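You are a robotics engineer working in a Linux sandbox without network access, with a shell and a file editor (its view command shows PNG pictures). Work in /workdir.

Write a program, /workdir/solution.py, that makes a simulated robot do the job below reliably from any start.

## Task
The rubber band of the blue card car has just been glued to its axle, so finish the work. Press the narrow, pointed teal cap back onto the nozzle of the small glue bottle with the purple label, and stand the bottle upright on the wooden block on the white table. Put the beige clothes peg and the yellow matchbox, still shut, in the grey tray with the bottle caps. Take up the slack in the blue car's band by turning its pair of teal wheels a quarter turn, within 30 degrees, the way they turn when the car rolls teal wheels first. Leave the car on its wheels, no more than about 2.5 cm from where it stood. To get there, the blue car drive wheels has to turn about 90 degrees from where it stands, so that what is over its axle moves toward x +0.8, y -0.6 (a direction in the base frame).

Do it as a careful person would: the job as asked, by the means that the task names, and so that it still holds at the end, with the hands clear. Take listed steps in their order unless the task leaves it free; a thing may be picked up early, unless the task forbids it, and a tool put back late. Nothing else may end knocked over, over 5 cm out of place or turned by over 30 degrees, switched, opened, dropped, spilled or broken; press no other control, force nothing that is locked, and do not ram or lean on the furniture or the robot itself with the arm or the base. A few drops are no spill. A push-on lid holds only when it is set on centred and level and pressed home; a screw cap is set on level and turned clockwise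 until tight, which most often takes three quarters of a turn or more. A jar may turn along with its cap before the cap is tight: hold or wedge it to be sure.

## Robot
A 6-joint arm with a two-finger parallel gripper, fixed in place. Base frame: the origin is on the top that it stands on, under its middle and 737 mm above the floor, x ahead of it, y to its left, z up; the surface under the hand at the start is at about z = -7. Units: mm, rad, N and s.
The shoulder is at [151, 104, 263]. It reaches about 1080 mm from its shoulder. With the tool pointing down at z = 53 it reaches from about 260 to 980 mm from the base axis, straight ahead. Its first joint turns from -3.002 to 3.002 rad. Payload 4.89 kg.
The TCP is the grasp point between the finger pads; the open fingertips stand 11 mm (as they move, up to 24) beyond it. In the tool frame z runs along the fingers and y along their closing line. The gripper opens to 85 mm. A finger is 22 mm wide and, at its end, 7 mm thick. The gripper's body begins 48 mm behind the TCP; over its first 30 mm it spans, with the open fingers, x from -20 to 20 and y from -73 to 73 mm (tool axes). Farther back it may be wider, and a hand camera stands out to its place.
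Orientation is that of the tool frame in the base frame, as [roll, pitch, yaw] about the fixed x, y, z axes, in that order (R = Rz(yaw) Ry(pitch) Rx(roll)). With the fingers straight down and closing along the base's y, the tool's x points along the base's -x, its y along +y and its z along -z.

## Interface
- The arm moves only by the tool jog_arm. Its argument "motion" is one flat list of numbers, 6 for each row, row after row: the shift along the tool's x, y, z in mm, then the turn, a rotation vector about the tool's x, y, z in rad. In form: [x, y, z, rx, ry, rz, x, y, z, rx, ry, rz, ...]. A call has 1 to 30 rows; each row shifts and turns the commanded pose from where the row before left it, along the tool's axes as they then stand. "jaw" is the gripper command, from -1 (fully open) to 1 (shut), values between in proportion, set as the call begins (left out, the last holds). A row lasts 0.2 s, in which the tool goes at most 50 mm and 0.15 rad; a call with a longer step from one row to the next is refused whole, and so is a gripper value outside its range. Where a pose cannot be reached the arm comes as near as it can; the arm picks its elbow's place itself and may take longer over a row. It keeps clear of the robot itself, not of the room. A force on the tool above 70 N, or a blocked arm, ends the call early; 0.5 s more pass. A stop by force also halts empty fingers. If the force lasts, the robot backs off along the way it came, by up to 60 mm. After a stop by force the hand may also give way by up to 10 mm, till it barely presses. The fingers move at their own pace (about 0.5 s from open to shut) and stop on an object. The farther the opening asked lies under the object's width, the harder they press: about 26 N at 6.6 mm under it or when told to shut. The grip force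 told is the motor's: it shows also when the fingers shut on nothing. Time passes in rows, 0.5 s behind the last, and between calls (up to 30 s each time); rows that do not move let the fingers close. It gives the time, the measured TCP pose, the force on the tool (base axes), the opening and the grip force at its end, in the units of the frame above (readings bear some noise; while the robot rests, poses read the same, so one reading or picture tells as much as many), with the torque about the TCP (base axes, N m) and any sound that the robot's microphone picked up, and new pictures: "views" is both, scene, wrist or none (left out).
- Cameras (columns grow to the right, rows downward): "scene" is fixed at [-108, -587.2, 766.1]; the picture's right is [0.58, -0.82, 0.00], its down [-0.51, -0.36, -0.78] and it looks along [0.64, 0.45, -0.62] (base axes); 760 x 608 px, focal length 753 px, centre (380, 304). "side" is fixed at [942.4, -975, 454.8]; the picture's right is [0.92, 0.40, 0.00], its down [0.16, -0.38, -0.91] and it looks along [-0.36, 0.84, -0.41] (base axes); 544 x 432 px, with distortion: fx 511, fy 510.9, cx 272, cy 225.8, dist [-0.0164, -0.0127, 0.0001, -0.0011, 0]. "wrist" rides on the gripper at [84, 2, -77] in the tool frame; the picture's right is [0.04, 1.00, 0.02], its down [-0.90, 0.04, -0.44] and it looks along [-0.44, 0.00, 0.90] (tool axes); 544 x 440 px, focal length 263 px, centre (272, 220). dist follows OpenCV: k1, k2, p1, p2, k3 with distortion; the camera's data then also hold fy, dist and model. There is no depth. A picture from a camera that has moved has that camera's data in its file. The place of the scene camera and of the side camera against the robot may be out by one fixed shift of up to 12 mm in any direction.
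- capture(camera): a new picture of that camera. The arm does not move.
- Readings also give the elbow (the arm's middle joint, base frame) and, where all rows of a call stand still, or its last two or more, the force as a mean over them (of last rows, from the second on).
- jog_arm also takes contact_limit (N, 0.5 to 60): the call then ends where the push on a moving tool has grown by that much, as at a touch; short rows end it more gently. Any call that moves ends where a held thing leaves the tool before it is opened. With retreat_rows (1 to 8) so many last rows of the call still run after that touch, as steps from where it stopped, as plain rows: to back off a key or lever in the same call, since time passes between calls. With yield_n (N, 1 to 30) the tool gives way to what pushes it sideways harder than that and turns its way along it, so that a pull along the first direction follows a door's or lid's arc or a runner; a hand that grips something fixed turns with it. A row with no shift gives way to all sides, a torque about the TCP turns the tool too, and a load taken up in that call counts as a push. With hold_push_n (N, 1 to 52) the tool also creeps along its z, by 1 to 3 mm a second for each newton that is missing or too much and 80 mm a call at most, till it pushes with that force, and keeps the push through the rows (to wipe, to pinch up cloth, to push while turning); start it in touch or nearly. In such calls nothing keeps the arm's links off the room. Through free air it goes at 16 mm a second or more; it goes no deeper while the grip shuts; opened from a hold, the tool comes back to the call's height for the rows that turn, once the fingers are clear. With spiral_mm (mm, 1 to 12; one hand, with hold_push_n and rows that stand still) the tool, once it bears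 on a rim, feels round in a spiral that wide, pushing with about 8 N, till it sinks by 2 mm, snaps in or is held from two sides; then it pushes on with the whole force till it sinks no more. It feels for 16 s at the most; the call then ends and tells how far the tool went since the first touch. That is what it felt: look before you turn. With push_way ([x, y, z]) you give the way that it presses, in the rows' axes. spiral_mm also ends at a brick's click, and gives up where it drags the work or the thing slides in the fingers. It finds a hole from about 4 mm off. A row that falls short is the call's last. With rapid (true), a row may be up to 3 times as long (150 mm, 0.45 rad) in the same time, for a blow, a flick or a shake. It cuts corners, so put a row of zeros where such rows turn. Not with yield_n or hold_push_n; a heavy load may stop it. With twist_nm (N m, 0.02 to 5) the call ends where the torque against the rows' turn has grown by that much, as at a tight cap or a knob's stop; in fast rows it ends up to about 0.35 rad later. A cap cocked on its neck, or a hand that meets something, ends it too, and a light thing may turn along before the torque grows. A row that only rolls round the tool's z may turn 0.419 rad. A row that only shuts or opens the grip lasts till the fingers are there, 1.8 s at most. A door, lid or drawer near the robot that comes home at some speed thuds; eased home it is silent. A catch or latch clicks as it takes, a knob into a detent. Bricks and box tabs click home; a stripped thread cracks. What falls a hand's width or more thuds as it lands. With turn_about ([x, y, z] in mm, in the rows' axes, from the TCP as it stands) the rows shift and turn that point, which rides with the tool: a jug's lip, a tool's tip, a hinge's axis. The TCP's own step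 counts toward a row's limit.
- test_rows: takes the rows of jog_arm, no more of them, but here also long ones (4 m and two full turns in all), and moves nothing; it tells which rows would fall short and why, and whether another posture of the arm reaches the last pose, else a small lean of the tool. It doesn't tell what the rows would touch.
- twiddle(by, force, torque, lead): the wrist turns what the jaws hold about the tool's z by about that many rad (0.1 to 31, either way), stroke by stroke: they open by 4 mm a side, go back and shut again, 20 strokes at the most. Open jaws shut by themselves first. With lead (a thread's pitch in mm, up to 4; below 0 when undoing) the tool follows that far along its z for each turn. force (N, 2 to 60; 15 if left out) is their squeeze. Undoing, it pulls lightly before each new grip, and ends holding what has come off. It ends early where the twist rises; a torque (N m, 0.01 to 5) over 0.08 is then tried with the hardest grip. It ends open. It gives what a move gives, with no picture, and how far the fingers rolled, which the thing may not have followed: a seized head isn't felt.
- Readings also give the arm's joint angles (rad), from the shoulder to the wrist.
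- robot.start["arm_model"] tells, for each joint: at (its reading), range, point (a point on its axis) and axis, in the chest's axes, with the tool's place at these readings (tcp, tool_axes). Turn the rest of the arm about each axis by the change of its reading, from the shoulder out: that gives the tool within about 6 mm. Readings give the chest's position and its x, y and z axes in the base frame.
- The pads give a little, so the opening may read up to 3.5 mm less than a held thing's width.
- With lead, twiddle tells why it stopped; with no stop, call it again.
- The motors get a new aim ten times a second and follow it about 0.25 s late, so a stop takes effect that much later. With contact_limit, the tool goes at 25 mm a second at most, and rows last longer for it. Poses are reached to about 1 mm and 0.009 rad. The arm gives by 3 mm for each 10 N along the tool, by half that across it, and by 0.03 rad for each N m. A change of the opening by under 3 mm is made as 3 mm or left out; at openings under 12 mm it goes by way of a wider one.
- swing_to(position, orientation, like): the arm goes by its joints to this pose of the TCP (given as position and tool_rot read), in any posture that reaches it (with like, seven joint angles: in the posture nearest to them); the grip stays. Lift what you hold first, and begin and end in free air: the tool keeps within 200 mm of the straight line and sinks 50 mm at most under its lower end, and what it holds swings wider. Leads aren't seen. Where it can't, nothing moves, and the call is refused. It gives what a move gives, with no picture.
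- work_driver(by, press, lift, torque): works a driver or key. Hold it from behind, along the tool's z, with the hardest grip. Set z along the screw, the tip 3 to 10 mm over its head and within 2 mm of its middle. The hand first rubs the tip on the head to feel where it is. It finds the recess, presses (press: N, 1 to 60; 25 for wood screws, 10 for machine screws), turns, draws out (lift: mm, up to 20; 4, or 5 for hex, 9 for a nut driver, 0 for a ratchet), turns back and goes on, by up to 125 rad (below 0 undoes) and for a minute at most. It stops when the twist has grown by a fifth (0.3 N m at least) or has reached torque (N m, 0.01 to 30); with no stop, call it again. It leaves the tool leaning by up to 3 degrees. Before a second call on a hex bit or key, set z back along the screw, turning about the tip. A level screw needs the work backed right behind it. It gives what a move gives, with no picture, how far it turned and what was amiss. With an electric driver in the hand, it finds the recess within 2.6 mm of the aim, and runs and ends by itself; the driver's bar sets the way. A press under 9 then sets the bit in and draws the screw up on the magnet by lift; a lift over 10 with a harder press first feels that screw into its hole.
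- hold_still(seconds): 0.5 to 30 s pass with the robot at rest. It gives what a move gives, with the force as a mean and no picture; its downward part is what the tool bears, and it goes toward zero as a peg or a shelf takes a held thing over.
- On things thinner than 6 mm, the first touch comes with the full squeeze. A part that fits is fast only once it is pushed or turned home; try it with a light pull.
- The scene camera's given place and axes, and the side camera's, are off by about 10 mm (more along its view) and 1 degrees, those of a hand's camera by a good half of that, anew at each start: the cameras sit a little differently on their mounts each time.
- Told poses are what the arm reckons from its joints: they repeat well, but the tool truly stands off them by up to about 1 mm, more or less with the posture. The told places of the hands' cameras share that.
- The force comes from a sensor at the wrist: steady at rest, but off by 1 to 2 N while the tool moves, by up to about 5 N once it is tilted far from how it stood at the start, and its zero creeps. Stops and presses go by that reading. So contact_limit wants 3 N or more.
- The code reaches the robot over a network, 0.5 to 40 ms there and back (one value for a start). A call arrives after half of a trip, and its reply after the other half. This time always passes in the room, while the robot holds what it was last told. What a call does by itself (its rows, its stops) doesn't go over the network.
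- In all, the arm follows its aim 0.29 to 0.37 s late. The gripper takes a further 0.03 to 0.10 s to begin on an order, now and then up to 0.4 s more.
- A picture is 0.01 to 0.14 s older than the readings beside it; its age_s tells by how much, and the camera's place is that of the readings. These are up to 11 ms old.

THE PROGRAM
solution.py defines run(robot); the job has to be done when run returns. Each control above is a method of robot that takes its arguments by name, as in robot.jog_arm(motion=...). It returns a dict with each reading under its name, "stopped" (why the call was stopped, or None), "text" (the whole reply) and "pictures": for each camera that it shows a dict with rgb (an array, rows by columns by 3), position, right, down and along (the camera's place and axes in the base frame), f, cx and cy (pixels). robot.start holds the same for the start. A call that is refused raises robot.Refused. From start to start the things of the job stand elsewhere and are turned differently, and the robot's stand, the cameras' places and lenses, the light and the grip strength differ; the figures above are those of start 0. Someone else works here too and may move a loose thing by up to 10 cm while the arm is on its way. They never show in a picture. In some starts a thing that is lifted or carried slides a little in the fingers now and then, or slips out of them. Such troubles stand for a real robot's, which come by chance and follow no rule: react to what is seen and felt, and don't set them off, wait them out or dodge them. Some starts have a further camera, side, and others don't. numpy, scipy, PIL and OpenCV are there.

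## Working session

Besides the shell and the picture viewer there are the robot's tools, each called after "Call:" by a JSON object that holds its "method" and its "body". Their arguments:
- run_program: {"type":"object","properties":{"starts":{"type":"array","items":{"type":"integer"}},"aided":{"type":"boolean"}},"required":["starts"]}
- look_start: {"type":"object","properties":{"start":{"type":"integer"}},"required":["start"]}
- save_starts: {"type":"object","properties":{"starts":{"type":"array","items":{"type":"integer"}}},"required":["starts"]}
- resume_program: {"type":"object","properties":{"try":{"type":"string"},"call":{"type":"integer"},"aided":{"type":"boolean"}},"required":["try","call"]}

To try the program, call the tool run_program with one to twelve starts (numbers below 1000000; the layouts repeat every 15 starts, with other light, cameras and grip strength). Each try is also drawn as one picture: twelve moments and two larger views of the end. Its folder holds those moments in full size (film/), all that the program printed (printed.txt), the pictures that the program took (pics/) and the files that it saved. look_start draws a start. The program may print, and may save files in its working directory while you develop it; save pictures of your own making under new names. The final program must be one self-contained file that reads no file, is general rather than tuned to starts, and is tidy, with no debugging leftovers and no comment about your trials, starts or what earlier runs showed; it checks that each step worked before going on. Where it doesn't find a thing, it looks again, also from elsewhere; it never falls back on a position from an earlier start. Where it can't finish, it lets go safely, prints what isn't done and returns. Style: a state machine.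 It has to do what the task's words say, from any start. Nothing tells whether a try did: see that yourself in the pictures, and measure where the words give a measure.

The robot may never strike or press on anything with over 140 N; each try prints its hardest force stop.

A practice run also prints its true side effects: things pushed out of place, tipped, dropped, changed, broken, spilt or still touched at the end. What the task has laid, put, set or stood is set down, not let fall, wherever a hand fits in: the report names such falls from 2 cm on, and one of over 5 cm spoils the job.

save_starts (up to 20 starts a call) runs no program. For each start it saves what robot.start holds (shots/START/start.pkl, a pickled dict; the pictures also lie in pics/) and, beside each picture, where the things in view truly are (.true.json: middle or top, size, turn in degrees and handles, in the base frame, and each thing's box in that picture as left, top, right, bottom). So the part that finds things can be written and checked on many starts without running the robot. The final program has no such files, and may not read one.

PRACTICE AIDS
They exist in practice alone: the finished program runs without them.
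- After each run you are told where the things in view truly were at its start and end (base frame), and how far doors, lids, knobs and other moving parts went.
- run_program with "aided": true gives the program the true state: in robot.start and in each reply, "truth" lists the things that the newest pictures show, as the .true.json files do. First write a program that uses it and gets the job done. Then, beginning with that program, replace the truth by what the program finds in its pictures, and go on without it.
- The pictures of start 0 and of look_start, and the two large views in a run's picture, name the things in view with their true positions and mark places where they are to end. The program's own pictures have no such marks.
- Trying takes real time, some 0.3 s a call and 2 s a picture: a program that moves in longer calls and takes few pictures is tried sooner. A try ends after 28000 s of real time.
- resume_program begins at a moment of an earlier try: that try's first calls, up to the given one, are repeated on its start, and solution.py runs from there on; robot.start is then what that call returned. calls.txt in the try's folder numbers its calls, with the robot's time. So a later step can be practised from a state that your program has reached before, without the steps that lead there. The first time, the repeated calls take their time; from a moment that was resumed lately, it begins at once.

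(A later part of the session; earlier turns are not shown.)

View /workdir/v/m.png

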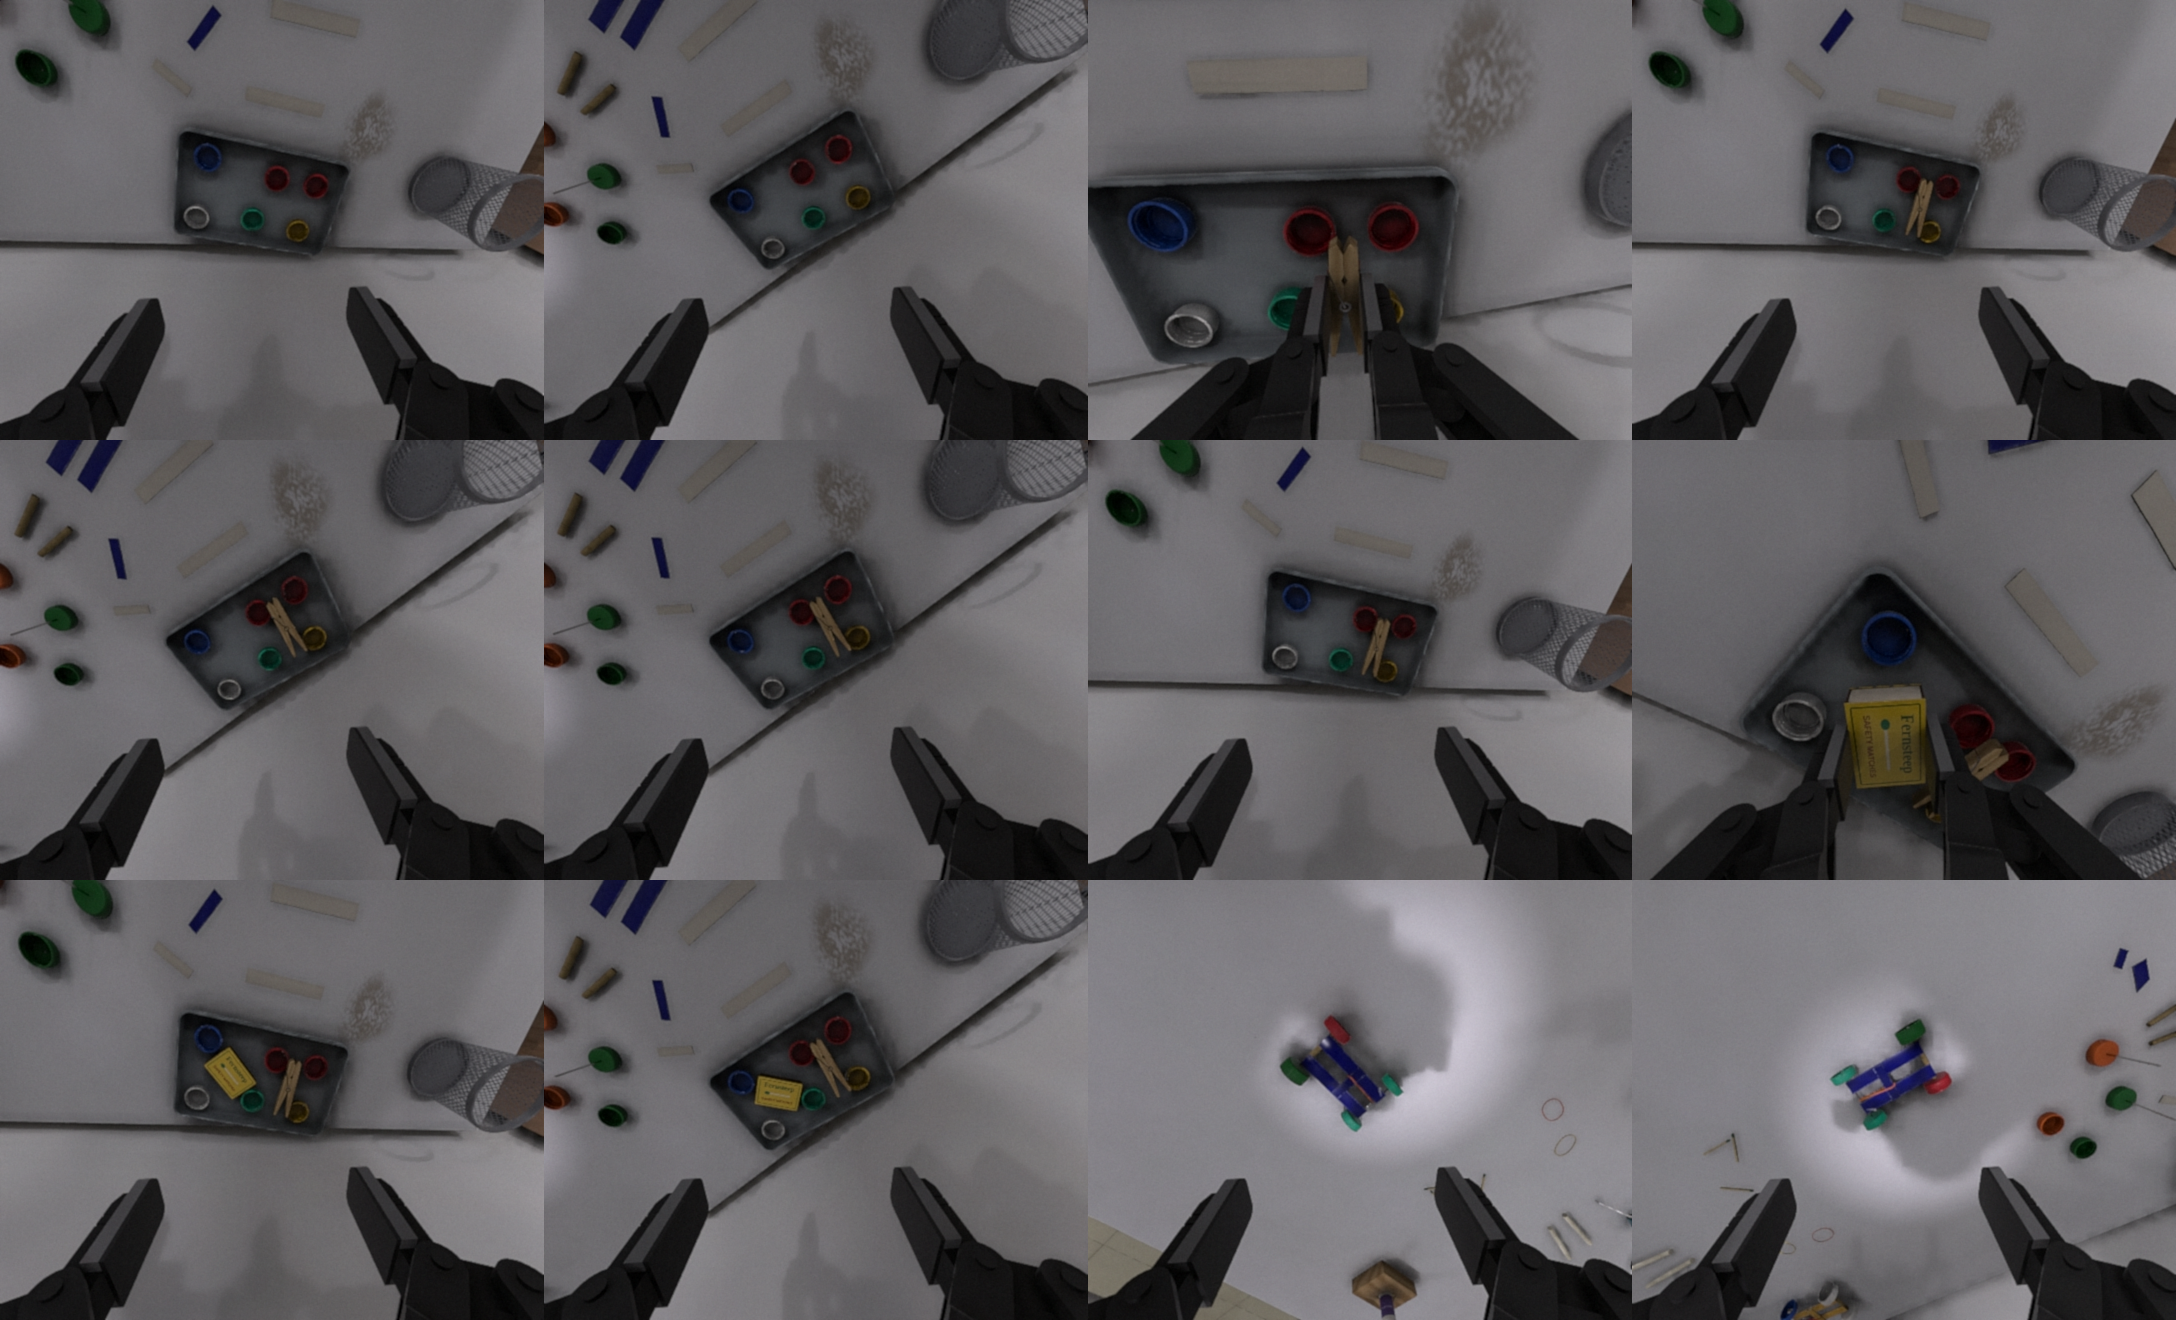

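```bash
cd /workdir; ./build.sh; cat src/x_debug.py; cat tr.sh; cat src/e_room.py
```

```text
1768 solution.py


# ======== dev only
import sys, pickle, time, traceback
np.set_printoptions(precision=1, suppress=True, linewidth=170)
_LOG=[]; _D=[0]; _TAG=['']; _TR=open('trace.txt','w'); _JG=open('jogs.txt','w'); _print=print; _N=[0]
def print(*a):
    s=' '.join(map(str,a))
    if s.startswith('Could') and not isinstance(sys.exc_info()[1],Setback): s+=traceback.format_exc()[-700:]
    _TR.write(s+'\n'); _TR.flush()
    if s.startswith(('Could','Not done','The job','Traceback','cpu')): _print(s if 'File' in s else f"#{_N[0]} "+s.replace('a move was stopped: stopped in','').split(';')[0])
def _f(x):
    if isinstance(x,Thing): return f"T({x.foot} y{np.degrees(wrap(x.yaw)):.0f} s{x.scale:.3f} m{x.misfit:.2f}{' FALLEN' if x.fallen else ''} w{x.size[1]:.1f})"
    if isinstance(x,Pose): return f"P({x.point} y{np.degrees(wrap(x.yaw)):.0f} p{x.pitch:.2f})"
    if isinstance(x,Load): return f"L({x.kind} g{x.gap:.1f})"
    if isinstance(x,(tuple,list)): return '('+', '.join(_f(y) for y in x)+')'
    if isinstance(x,dict): return '{'+', '.join(k+':'+_f(y) for k,y in x.items())+'}'
    if isinstance(x,(float,np.floating)): return f"{x:.2f}"
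    return str(x)
def _wrap(cls,name,pre=False):
    f=getattr(cls,name)
    def g(self,*a,**k):
        if pre: print('  '*_D[0]+f"[{self.arm.reading['t']:.0f} #{_N[0]}] {name}{_f(a)}")
        if name=='inspect': _TAG[0]=a[0]
        if name=='confirm_unmoved': _TAG[0]='check '+a[0]
        _D[0]+=pre
        try: r=f(self,*a,**k)
        finally:
            _D[0]-=pre
            if name in('inspect','confirm_unmoved'): _TAG[0]=''
        if not pre and name!='confirm_unmoved': print('  '*_D[0]+f"[{self.arm.reading['t']:.0f}|{len(_LOG)}] {name}{_f(a) if name!='plan_grasp' else ''} -> {_f(r)}"+(f" at {self.arm.point} F{self.arm.force} g{self.arm.gap:.1f} {self.arm.sounds if name=='press_cap' else ''}" if name in('touch_down','grasp','release','press_cap') else ''))
        return r
    setattr(cls,name,g)
for _n in ('inspect','plan_grasp','grasp','touch_down','feel_table','spot_in_tray','push','press_cap','cap_is_fast','confirm_unmoved'): _wrap(Job,_n)
for _n in ('survey','seat_cap','stand_bottle','stow','wind','draw_closer','set_aside','let_go'): _wrap(Job,_n,True)
_cap=Job.capture
def _capture(self,camera='wrist'):
    v=_cap(self,camera)
    _LOG.append(dict(tag=_TAG[0],cam=camera,pic=v.picture,p=self.arm.point,R=self.arm.axes,gap=self.arm.gap,truth=_LAST[0].get('truth'),t=self.arm.reading['t'],clear=np.packbits(v.clear)))
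    return v
Job.capture=_capture
_mv=Arm.move
def _move(self,*p,**k):
    try: return _mv(self,*p,**k)
    except Setback: print('MOVE',_f(p[-1]),_f(self.pose),self.reading['text'][:900]); raise
Arm.move=_move
_LAST=[{}]
class _Spy:
    def __init__(s,r): s.r=r; s.start=r.start; s.Refused=r.Refused
    def capture(s,**k): _N[0]+=1; _LAST[0]=s.r.capture(**k); return _LAST[0]
    def jog_arm(s,**k):
        _N[0]+=1; r=s.r.jog_arm(**k)
        _JG.write(f"#{_N[0]} t{r['t']} p{r['position']} r{r['tool_rot']} F{r.get('mean force',r['ft_force'])} M{r['moment']} g{r['finger_gap']} {r['grasp_force']} {[l for l in r['text'].splitlines() if l.startswith('heard')] or ''} {(r['stopped'] or '')[:50]}\n".replace(', ',',')); _JG.flush()
        return r
    def __getattr__(s,n): return getattr(s.r,n)
def run(robot):
    job=Job(_Spy(robot)); t=time.process_time()
    try: job.run()
    except Exception: print(traceback.format_exc())
    print('cpu',round(time.process_time()-t),'pics',len(_LOG))
    pickle.dump(dict(robot.start),open('start.pkl','wb')); pickle.dump(_LOG,open('log.pkl','wb')); np.save('mount.npy',job.mount)
    if job.room: pickle.dump(dict(table=job.room.table,wall=job.room.wall,hub=job.hub,h=job.room.heights(job.room.grid,30.).astype(np.uint8)),open('room.pkl','wb'))
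#!/bin/sh
grep -v "inspect(tray.*T(\| grasp(\|^position\|^tool_rot\|^ft_force\|^moment\|^finger_gap\|^grasp_force\|^chest\|^joints allow\|^elbow\| push(\|inspect(block.*T(" runs/$1/trace.txt | cut -c1-${2:-150}


# ---------------------------------------------------------------- the room

def hand_points(gap):
    """Points on those sides of the hand that could meet something, in the tool frame."""
    tip, inner = tip_length(gap), gap / 2
    knuckle = 64 + gap / 9
    finger = [(11, inner, tip), (11, inner + 3.5, tip), (11, inner + FINGER_THICKNESS, tip),
              (11, inner, tip - 18), (8, inner + 12, tip - 8), (8, inner + 14, tip - 18),
              (19, inner, tip - 38), (19, inner + 17, tip - 38), (19, (inner + 17 + knuckle) / 2, tip - 48),
              (14, knuckle, tip - 80 + gap / 3.5), (20, knuckle, tip - 100), (38, 38, -60), (38, 38, -120)]
    points = [(x * half, side * y, z) for half, y, z in finger for x in (-1, -0.5, 0, 0.5, 1) for side in (1, -1)]
    camera = [(x, y, z) for x in (58, 84, 110) for y in (-26, 0, 26) for z in (-62, -108)]
    wrist = [(*(radius * way), z) for way in COMPASS[::2] for radius, z in ((56, -125), (56, -200), (62, -320))]
    return np.array(points + camera + wrist, float)


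class Room:
    """What stands on the table, as far as the pictures have shown, and the wall behind it."""

    CELL = 3.0
    TALL = np.arange(40.0, 155.0, 15.0)

    def __init__(self, centre, table):
        self.table = table
        self.grid = level_grid(centre, 810, self.CELL, table)
        self.littered = np.ones(self.grid.shape[:2], bool)
        self.solid = np.ones((len(self.TALL), *self.littered.shape), bool)
        self.known = {}
        self.bottle_caps = []
        self.wall = np.zeros(3), np.inf

    def update(self, views, subject=None):
        """Space through which the table, thin litter or the views' subject is seen is empty."""
        bare, covered, hidden = np.zeros((3, *self.littered.shape), bool)
        for view in views:
            steep = np.linalg.norm(self.grid - view.position, axis=-1) < 2.2 * (view.position[2] - self.table)
            known = np.zeros_like(view.clear)
            for thing in self.known.values():
                if view.grain(thing.foot) * view.focal > thing.size[0]:
                    known |= view.outline(thing.corners(4.0))
            clear = morph(view.clear, cv2.MORPH_ERODE, 4)
            bare |= steep & (view.sample(view.bare, self.grid) > 0.5)
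            covered |= steep & (view.sample(clear & ~view.bare & ~known, self.grid) > 0.5)
            hidden |= steep & (view.sample(known, self.grid) > 0.5)
            others = clear & ~view.bare & ~view.outline(subject.corners(6.0)) if subject else clear & ~view.bare
            bulky = morph(morph(morph(others, cv2.MORPH_OPEN, 4), cv2.MORPH_DILATE, 9), cv2.MORPH_ERODE, 5)
            for layer, height in zip(self.solid, self.TALL):
                layer &= view.sample(clear & ~bulky, self.grid + height * UP) < 0.5
        self.littered = ~bare & (covered | self.littered & ~hidden)

    def remove(self, kind):
        if kind in self.known:
            elsewhere = ~self.known.pop(kind).covers(self.grid, 4.0)
            self.littered &= elsewhere
            self.solid &= elsewhere

    def relief(self, bulky_height):
        """How high unknown things stand: what is tall rises from bulky litter, and only large things overhang."""
        unknown = self.littered.copy()
        for thing in self.known.values():
            unknown &= ~thing.covers(self.grid, 6.0)
        bulky = morph(unknown, cv2.MORPH_OPEN, 2)
        relief = np.where(bulky, bulky_height, 4.0) * unknown
        support = morph(unknown, cv2.MORPH_OPEN, 3)
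        overhang = morph(support, cv2.MORPH_DILATE, 4) | morph(morph(unknown, cv2.MORPH_OPEN, 5), cv2.MORPH_DILATE, 25)
        for layer, height in zip(self.solid, self.TALL):
            support = layer & overhang & morph(support, cv2.MORPH_DILATE, height / 10)
            relief[support] = np.maximum(relief[support], height + 8)
        return relief

    def heights(self, points, bulky_height, ignore=None):
        """How high things stand at a grid of points; bulky litter has at least the given height."""
        heights = self.relief(bulky_height)[cells(self.grid, points)]
        for thing in self.known.values():
            heights[thing.covers(points, 4.0)] = 0.0
        for kind, thing in [*self.known.items(), *product(["bottle caps"], self.bottle_caps)]:
            if kind != ignore:
                rim = kind == "tray"
                mask = thing.covers(points, 3.0) & ~thing.covers(points, -3.0) if rim else thing.covers(points)
                heights[mask] = np.maximum(heights[mask], thing.top - self.table)
        return heights

    def wall_gap(self, points):
        normal, distance = self.wall
        return distance - (points @ normal).max(-1)

    def holds(self, place, hub):
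        """Whether a place is surely over the table: near the hub and not much farther from the wall."""
        return apart(place, hub) < 420 and (place - hub) @ self.wall[0] > -130


def cells(grid, points):
    """Rows and columns of the cells of a level grid that lie under the points."""
    cell = grid[0, 1, 0] - grid[0, 0, 0]
    return tuple(np.clip((points[..., axis] - grid[0, 0, axis]) / cell + 0.5, 0, len(grid) - 1).astype(np.int32)
                 for axis in (1, 0))


class Surroundings:
    """Distances to whatever stands around one place, for several heights."""

    LEVELS = np.array([0.0, 5, 12, 18, 24, 33, 45, 60, 80, 100, 125, 150, 200])

    def __init__(self, room, centre, ignore=None, half=260, cell=1.0):
        self.room = room
        self.grid = level_grid(centre, half, cell, room.table)
        heights = room.heights(self.grid, 30.0, ignore)

        def depth(mask):
            return cell * np.clip(cv2.distanceTransform(mask.astype(np.uint8), cv2.DIST_L2, 5) - 0.5, 0, 99)

        self.distances = np.stack([depth(heights <= level) - depth(heights > level) for level in self.LEVELS], -1)

    def clearance(self, points, litter=False):
        """The least sideways distance of each set of points, heeding flat litter only if asked to."""
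        levels = np.searchsorted(self.LEVELS, points[..., 2] - self.room.table - 2) - 1
        return self.distances[(*cells(self.grid, points), np.maximum(levels, 0 if litter else 1))].min(-1)
```

Call:
{"method": "run_program", "body": {"starts": [2705]}}

```text
start 2705: the program ran to its end; ended at 428 s after 219 calls; force stops 0; side effects: none; picture: runs/032_start2705/film.png
truly, at the start (base frame, mm): instant glue bottle middle [661.0, -112.0, 31.0], turned 93.0 degrees; wooden block top top [801.0, -35.0, 20.0], turned 1.0 degrees; beige clothes peg middle [751.0, 49.0, 5.0], turned -174.0 degrees; cap tray middle [194.0, 519.0, 9.0], turned -14.0 degrees; matchbox middle [964.0, 144.0, 7.0], turned -43.0 degrees; blue car drive wheels middle [565.0, 179.0, 13.0], turned to 0.0 degrees (shut 0.0, open 360.0); rubber band car middle [526.0, 180.0, 15.0], turned -5.0 degrees; blue car front wheels middle [488.0, 181.0, 14.0], turned to 0.0 degrees (shut 0.0, open 360.0); pierced orange bottle cap middle [408.0, 332.0, 5.0], turned 42.0 degrees; pierced green bottle cap middle [386.0, 390.0, 5.0], turned 21.0 degrees; wheel and axle middle [332.0, 286.0, 30.0], turned -5.0 degrees; rubber band middle [738.0, 313.0, 0.0]; wheel and axle middle [329.0, 352.0, 30.0], turned 25.0 degrees; matchstick middle [718.0, 145.0, 1.0], turned 49.0 degrees; matchstick middle [762.0, 193.0, 1.0], turned -44.0 degrees; rubber band middle [797.0, 299.0, 0.0]
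truly, at the end (base frame, mm): instant glue bottle middle [801.0, -35.0, 52.0], turned 111.0 degrees; wooden block top top [801.0, -35.0, 20.0], turned 1.0 degrees; beige clothes peg middle [166.0, 527.0, 8.0], turned -113.0 degrees; cap tray middle [194.0, 519.0, 9.0], turned -14.0 degrees; matchbox middle [222.0, 513.0, 10.0], turned 69.0 degrees; blue car drive wheels middle [586.0, 177.0, 13.0], turned to 93.0 degrees (shut 0.0, open 360.0); rubber band car middle [547.0, 178.0, 15.0], turned -4.0 degrees; rubber band middle [567.0, 181.0, 16.0]; blue car front wheels middle [509.0, 179.0, 14.0], turned to 1.7 degrees (shut 0.0, open 360.0); matchstick middle [718.0, 145.0, 1.0], turned 49.0 degrees; matchstick middle [731.0, 136.0, 1.0], turned -6.0 degrees; pierced orange bottle cap middle [408.0, 332.0, 5.0], turned 42.0 degrees; matchstick middle [762.0, 193.0, 1.0], turned -44.0 degrees; rubber band middle [738.0, 313.0, 0.0]; wheel and axle middle [332.0, 286.0, 30.0], turned -5.0 degrees; pierced green bottle cap middle [386.0, 390.0, 5.0], turned 21.0 degrees
truly, parts that move: blue car drive wheels turns from 0 (shut) to 360 (open) degrees: 0 at the start, -1.6 to 93.7 on the way, 93 at the end; blue car front wheels turns from 0 (shut) to 360 (open) degrees: 0 at the start, -0.1 to 2.3 on the way, 1.7 at the end; jaw of the beige clothes peg turns from 0 (shut) to 20 (open) degrees: -0 at the start, -0 to -0 on the way, -0 at the end; glue gun switch slides from 0 (shut) to 12 (open) mm: 0 at the start, 0 to 0 on the way, 0 at the end; yellow car front wheels turns from 0 (shut) to 360 (open) degrees: -0 at the start, -0 to -0 on the way, -0 at the end; matchbox tray slides from 0 (shut) to 41 (open) mm: 0 at the start, 0 to 0 on the way, 0 at the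 end; glue gun trigger slides from 0 (shut) to 10 (open) mm: -0 at the start, -0 to -0 on the way, -0 at the end; jaw of the red clothes peg turns from 0 (shut) to 20 (open) degrees: -0 at the start, -0 to -0 on the way, -0 at the end
#219 The job is done.
#219 cpu 64 pics 55
```

```bash
cd /workdir; ./tr.sh 032_start2705 190 | sed -n '/stow(peg/,$p'; sed -n 140,166p runs/031_start2705/calls.txt | tr '\n' ';'; echo; cat src/c_fit.py
```

```text
[210 #107] stow(peg)
  [219|34] spot_in_tray(L(matchbox g33.7)) -> ([222.1 512.8   3. ], 1.20, -1.50)
  [272|36] spot_in_tray(L(matchbox g33.9)) -> ([221.3 510.9   3. ], 1.19, 7.30)
  [288|38] inspect(peg, [750.5  53.8  -1. ]) -> T([750.1  53.7  -1. ] y-174 s0.970 m0.68 w14.7)
  [288|38] plan_grasp -> (-1.73, (P([745.1  53.2  25.9] y6 p0.00), 32.75, 14.75))
  [298|39] spot_in_tray(L(peg g15.2)) -> ([162.8 528.9   3. ], 1.32, -0.50)
  [314|40] touch_down(P([161.5 524.   29.7] y76 p0.00)) -> 10.43 at [161.5 523.8  40.1] F[ 0.4 -0.2  1. ] g15.2 
[316 #160] stow(peg)
[322 #164] stow(matchbox)
  [328|44] spot_in_tray(L(matchbox g33.9)) -> ([221.2 511.9   3. ], 1.20, 7.30)
  [346|46] inspect(matchbox, [984.1 157.2  -1. ]) -> T([964.2 144.3  -1.2] y137 s0.914 m1.05 w33.8)
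  [346|46] plan_grasp -> (-1.57, (P([964.2 144.3  24.8] y-43 p0.00), 51.83, 33.83))
  [356|47] spot_in_tray(L(matchbox g33.9)) -> ([221.2 511.9   3. ], 1.20, 7.30)
  [374|48] touch_down(P([221.1 511.7  30.4] y69 p0.00)) -> -0.43 at [221.3 512.4  30. ] F[ 0.4 -0.1  1.2] g33.9 
[377 #189] stow(matchbox)
[382 #193] wind()
  [393|52] inspect(car, [526.1 179.8  -1. ]) -> T([525.8 179.9  -0.9] y-4 s0.900 m0.97 w37.8)
  [393|52] plan_grasp -> (-1.13, (P([531.8 179.5  29.3] y-4 p0.00), 55.79, 37.79))
[419 #214] wind()
  [426|55] inspect(car, [547.2 178.1  -1. ]) -> T([547.  178.1  -1. ] y-4 s0.899 m0.86 w37.8)
[426 #218] let_go()
The job is done.
cpu 64 pics 55
140 274.9 s jog_arm;141 276.0 s jog_arm;142 277.6 s jog_arm;143 279.3 s jog_arm;144 281.7 s jog_arm;145 281.7 s capture;146 284.4 s jog_arm;147 284.4 s capture;148 296.5 s jog_arm;149 296.5 s capture;150 300.8 s jog_arm;151 300.8 s capture;152 304.1 s jog_arm;153 304.1 s capture;154 305.2 s jog_arm;155 307.0 s jog_arm;156 308.0 s jog_arm;157 309.3 s jog_arm;158 310.5 s jog_arm;159 311.8 s jog_arm;160 323.1 s jog_arm;161 324.2 s jog_arm;162 324.2 s capture;163 325.3 s jog_arm;164 326.6 s jog_arm;165 327.9 s jog_arm;166 329.2 s jog_arm;


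# ---------------------------------------------------------------- outlines

@dataclass(frozen=True)
class Colour:
    """Hues (degrees) and least saturation of single pixels, and the ranges for a whole patch."""
    hues: tuple
    least: float
    patch_hues: tuple
    patch_saturations: tuple

    def mask(self, view):
        hue, saturation, value = view.hsv
        return ((hue >= self.hues[0]) & (hue <= self.hues[1])
                & (saturation > self.least) & (saturation * value > 0.028))

    def suits(self, blob):
        hue, saturation = blob.tone
        return (self.patch_hues[0] <= hue <= self.patch_hues[1]
                and self.patch_saturations[0] <= saturation <= self.patch_saturations[1])


CAP_TEAL = Colour((167, 208), 0.22, (173, 201), (0.3, 0.76))
WHEEL_TEAL = Colour((144, 184), 0.25, (148, 180), (0.3, 1.0))
PURPLE = Colour((238, 300), 0.09, (247, 280), (0.12, 0.62))
WOOD = Colour((20, 49), 0.19, (26, 46), (0.22, 0.6))
YELLOW = Colour((37, 66), 0.38, (40, 58), (0.48, 1.0))
BLUE = Colour((224, 256), 0.3, (231, 250), (0.42, 1.0))

COMPASS = np.array([heading(angle)[:2] for angle in np.linspace(0, 2 * np.pi, 32, endpoint=False)])


def morph(mask, operation, radius):
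    width = 2 * int(round(radius)) + 1
    kernel = cv2.getStructuringElement(cv2.MORPH_ELLIPSE, (width, width))
    return cv2.morphologyEx(mask.astype(np.uint8), operation, kernel) > 0


def split(mask, radius):
    """Cut a mask apart wherever a disc of that radius does not pass."""
    cores, _ = ndimage.label(morph(ndimage.binary_fill_holes(mask), cv2.MORPH_ERODE, radius))
    distance, nearest = ndimage.distance_transform_edt(cores == 0, return_indices=True)
    owner = cores[tuple(nearest)] * (distance < 1.5 * radius + 1)
    return mask & (owner > 0) & (ndimage.minimum_filter(owner, 3) == ndimage.maximum_filter(owner, 3))


class Blob:
    """A patch of a picture, and the rectangle that it covers on the level plane at z."""

    def __init__(self, view, contour, z):
        self.view, self.pixels = view, contour.reshape(-1, 2)
        self.area = cv2.contourArea(contour) + cv2.arcLength(contour, True) / 2
        self.extent = (self.pixels @ COMPASS.T).max(0) + 0.25
        centre, sides, angle = cv2.minAreaRect(view.cast(self.pixels, z)[:, :2].astype(np.float32))
        self.centre = at(centre, z)
        self.grain = view.grain(self.centre)
        self.length, self.width = max(sides) + self.grain, min(sides) + self.grain
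        self.yaw = np.radians(angle) + (np.pi / 2 if sides[1] > sides[0] else 0.0)

    @cached_property
    def tone(self):
        """Hue and saturation of the patch's more vivid half."""
        inside = cv2.fillPoly(np.zeros(self.view.rgb.shape[:2], np.uint8), [self.pixels], 1) > 0
        vividness = self.view.vividness[inside]
        colour = np.median(self.view.balanced[inside][vividness >= np.median(vividness)], 0)
        return cv2.cvtColor(colour[None, None], cv2.COLOR_RGB2HSV)[0, 0, :2]


def blobs_of(view, mask, z, lengths):
    contours, _ = cv2.findContours(mask.astype(np.uint8), cv2.RETR_LIST, cv2.CHAIN_APPROX_SIMPLE)
    blobs = [Blob(view, contour, z) for contour in contours if cv2.contourArea(contour, True) <= -8]
    return [blob for blob in blobs if lengths[0] <= blob.length <= lengths[1] and blob.grain < 3.2]


def sightings(views, colour, z, lengths, tidy=lambda view, mask: morph(mask, cv2.MORPH_CLOSE, 1)):
    """Groups of patches of this colour and length, one from each view, that lie at one place."""
    found = [[blob for blob in blobs_of(view, tidy(view, colour.mask(view)), z, lengths) if colour.suits(blob)]
             for view in views]
    for blob in found[0] if all(found) else []:
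        group = [min(blobs, key=lambda other: apart(other.centre, blob.centre)) for blobs in found]
        if all(apart(other.centre, blob.centre) < 50 for other in group):
            yield group


def fit_outline(blobs, shape, guess, spread):
    """Fit a convex shape(parameters, view) to blobs, with the parameters held near their guess.

    Gives the parameters and a misfit that is about 1 or less for the right thing.
    """
    guess, spread = np.array(guess, float), np.array(spread, float)

    def errors(steps):
        parameters = guess + steps * spread
        gaps = [((blob.view.project(shape(parameters, blob.view)) @ COMPASS.T).max(0) - blob.extent)
                / np.hypot(0.8, 0.6 / blob.grain) for blob in blobs]
        return np.r_[np.concatenate(gaps), 2 * steps]

    fit = least_squares(errors, np.zeros(len(guess)), max_nfev=30, ftol=1e-4)
    parameters = guess + fit.x * spread
    hulls = [cv2.convexHull(blob.view.project(shape(parameters, blob.view)).astype(np.float32)) for blob in blobs]
    filled = min(blob.area / max(cv2.contourArea(hull), 1.0) for blob, hull in zip(blobs, hulls))
    outline = np.mean(fit.fun[:-len(guess)] ** 2)
    return parameters, float(np.sqrt(outline + fit.x @ fit.x / 6) + 6 * max(0.0, 0.6 - filled))


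def lathe(profile, foot, axis, scale=1.0):
    """Points on the rings (height, radius) of a round thing."""
    across = np.cross(axis, UP if abs(axis[2]) < 0.7 else heading(0.0))
    across /= np.linalg.norm(across)
    ring = COMPASS @ np.array([across, np.cross(axis, across)])
    return np.concatenate([foot + scale * (height * axis + radius * ring) for height, radius in profile])
```

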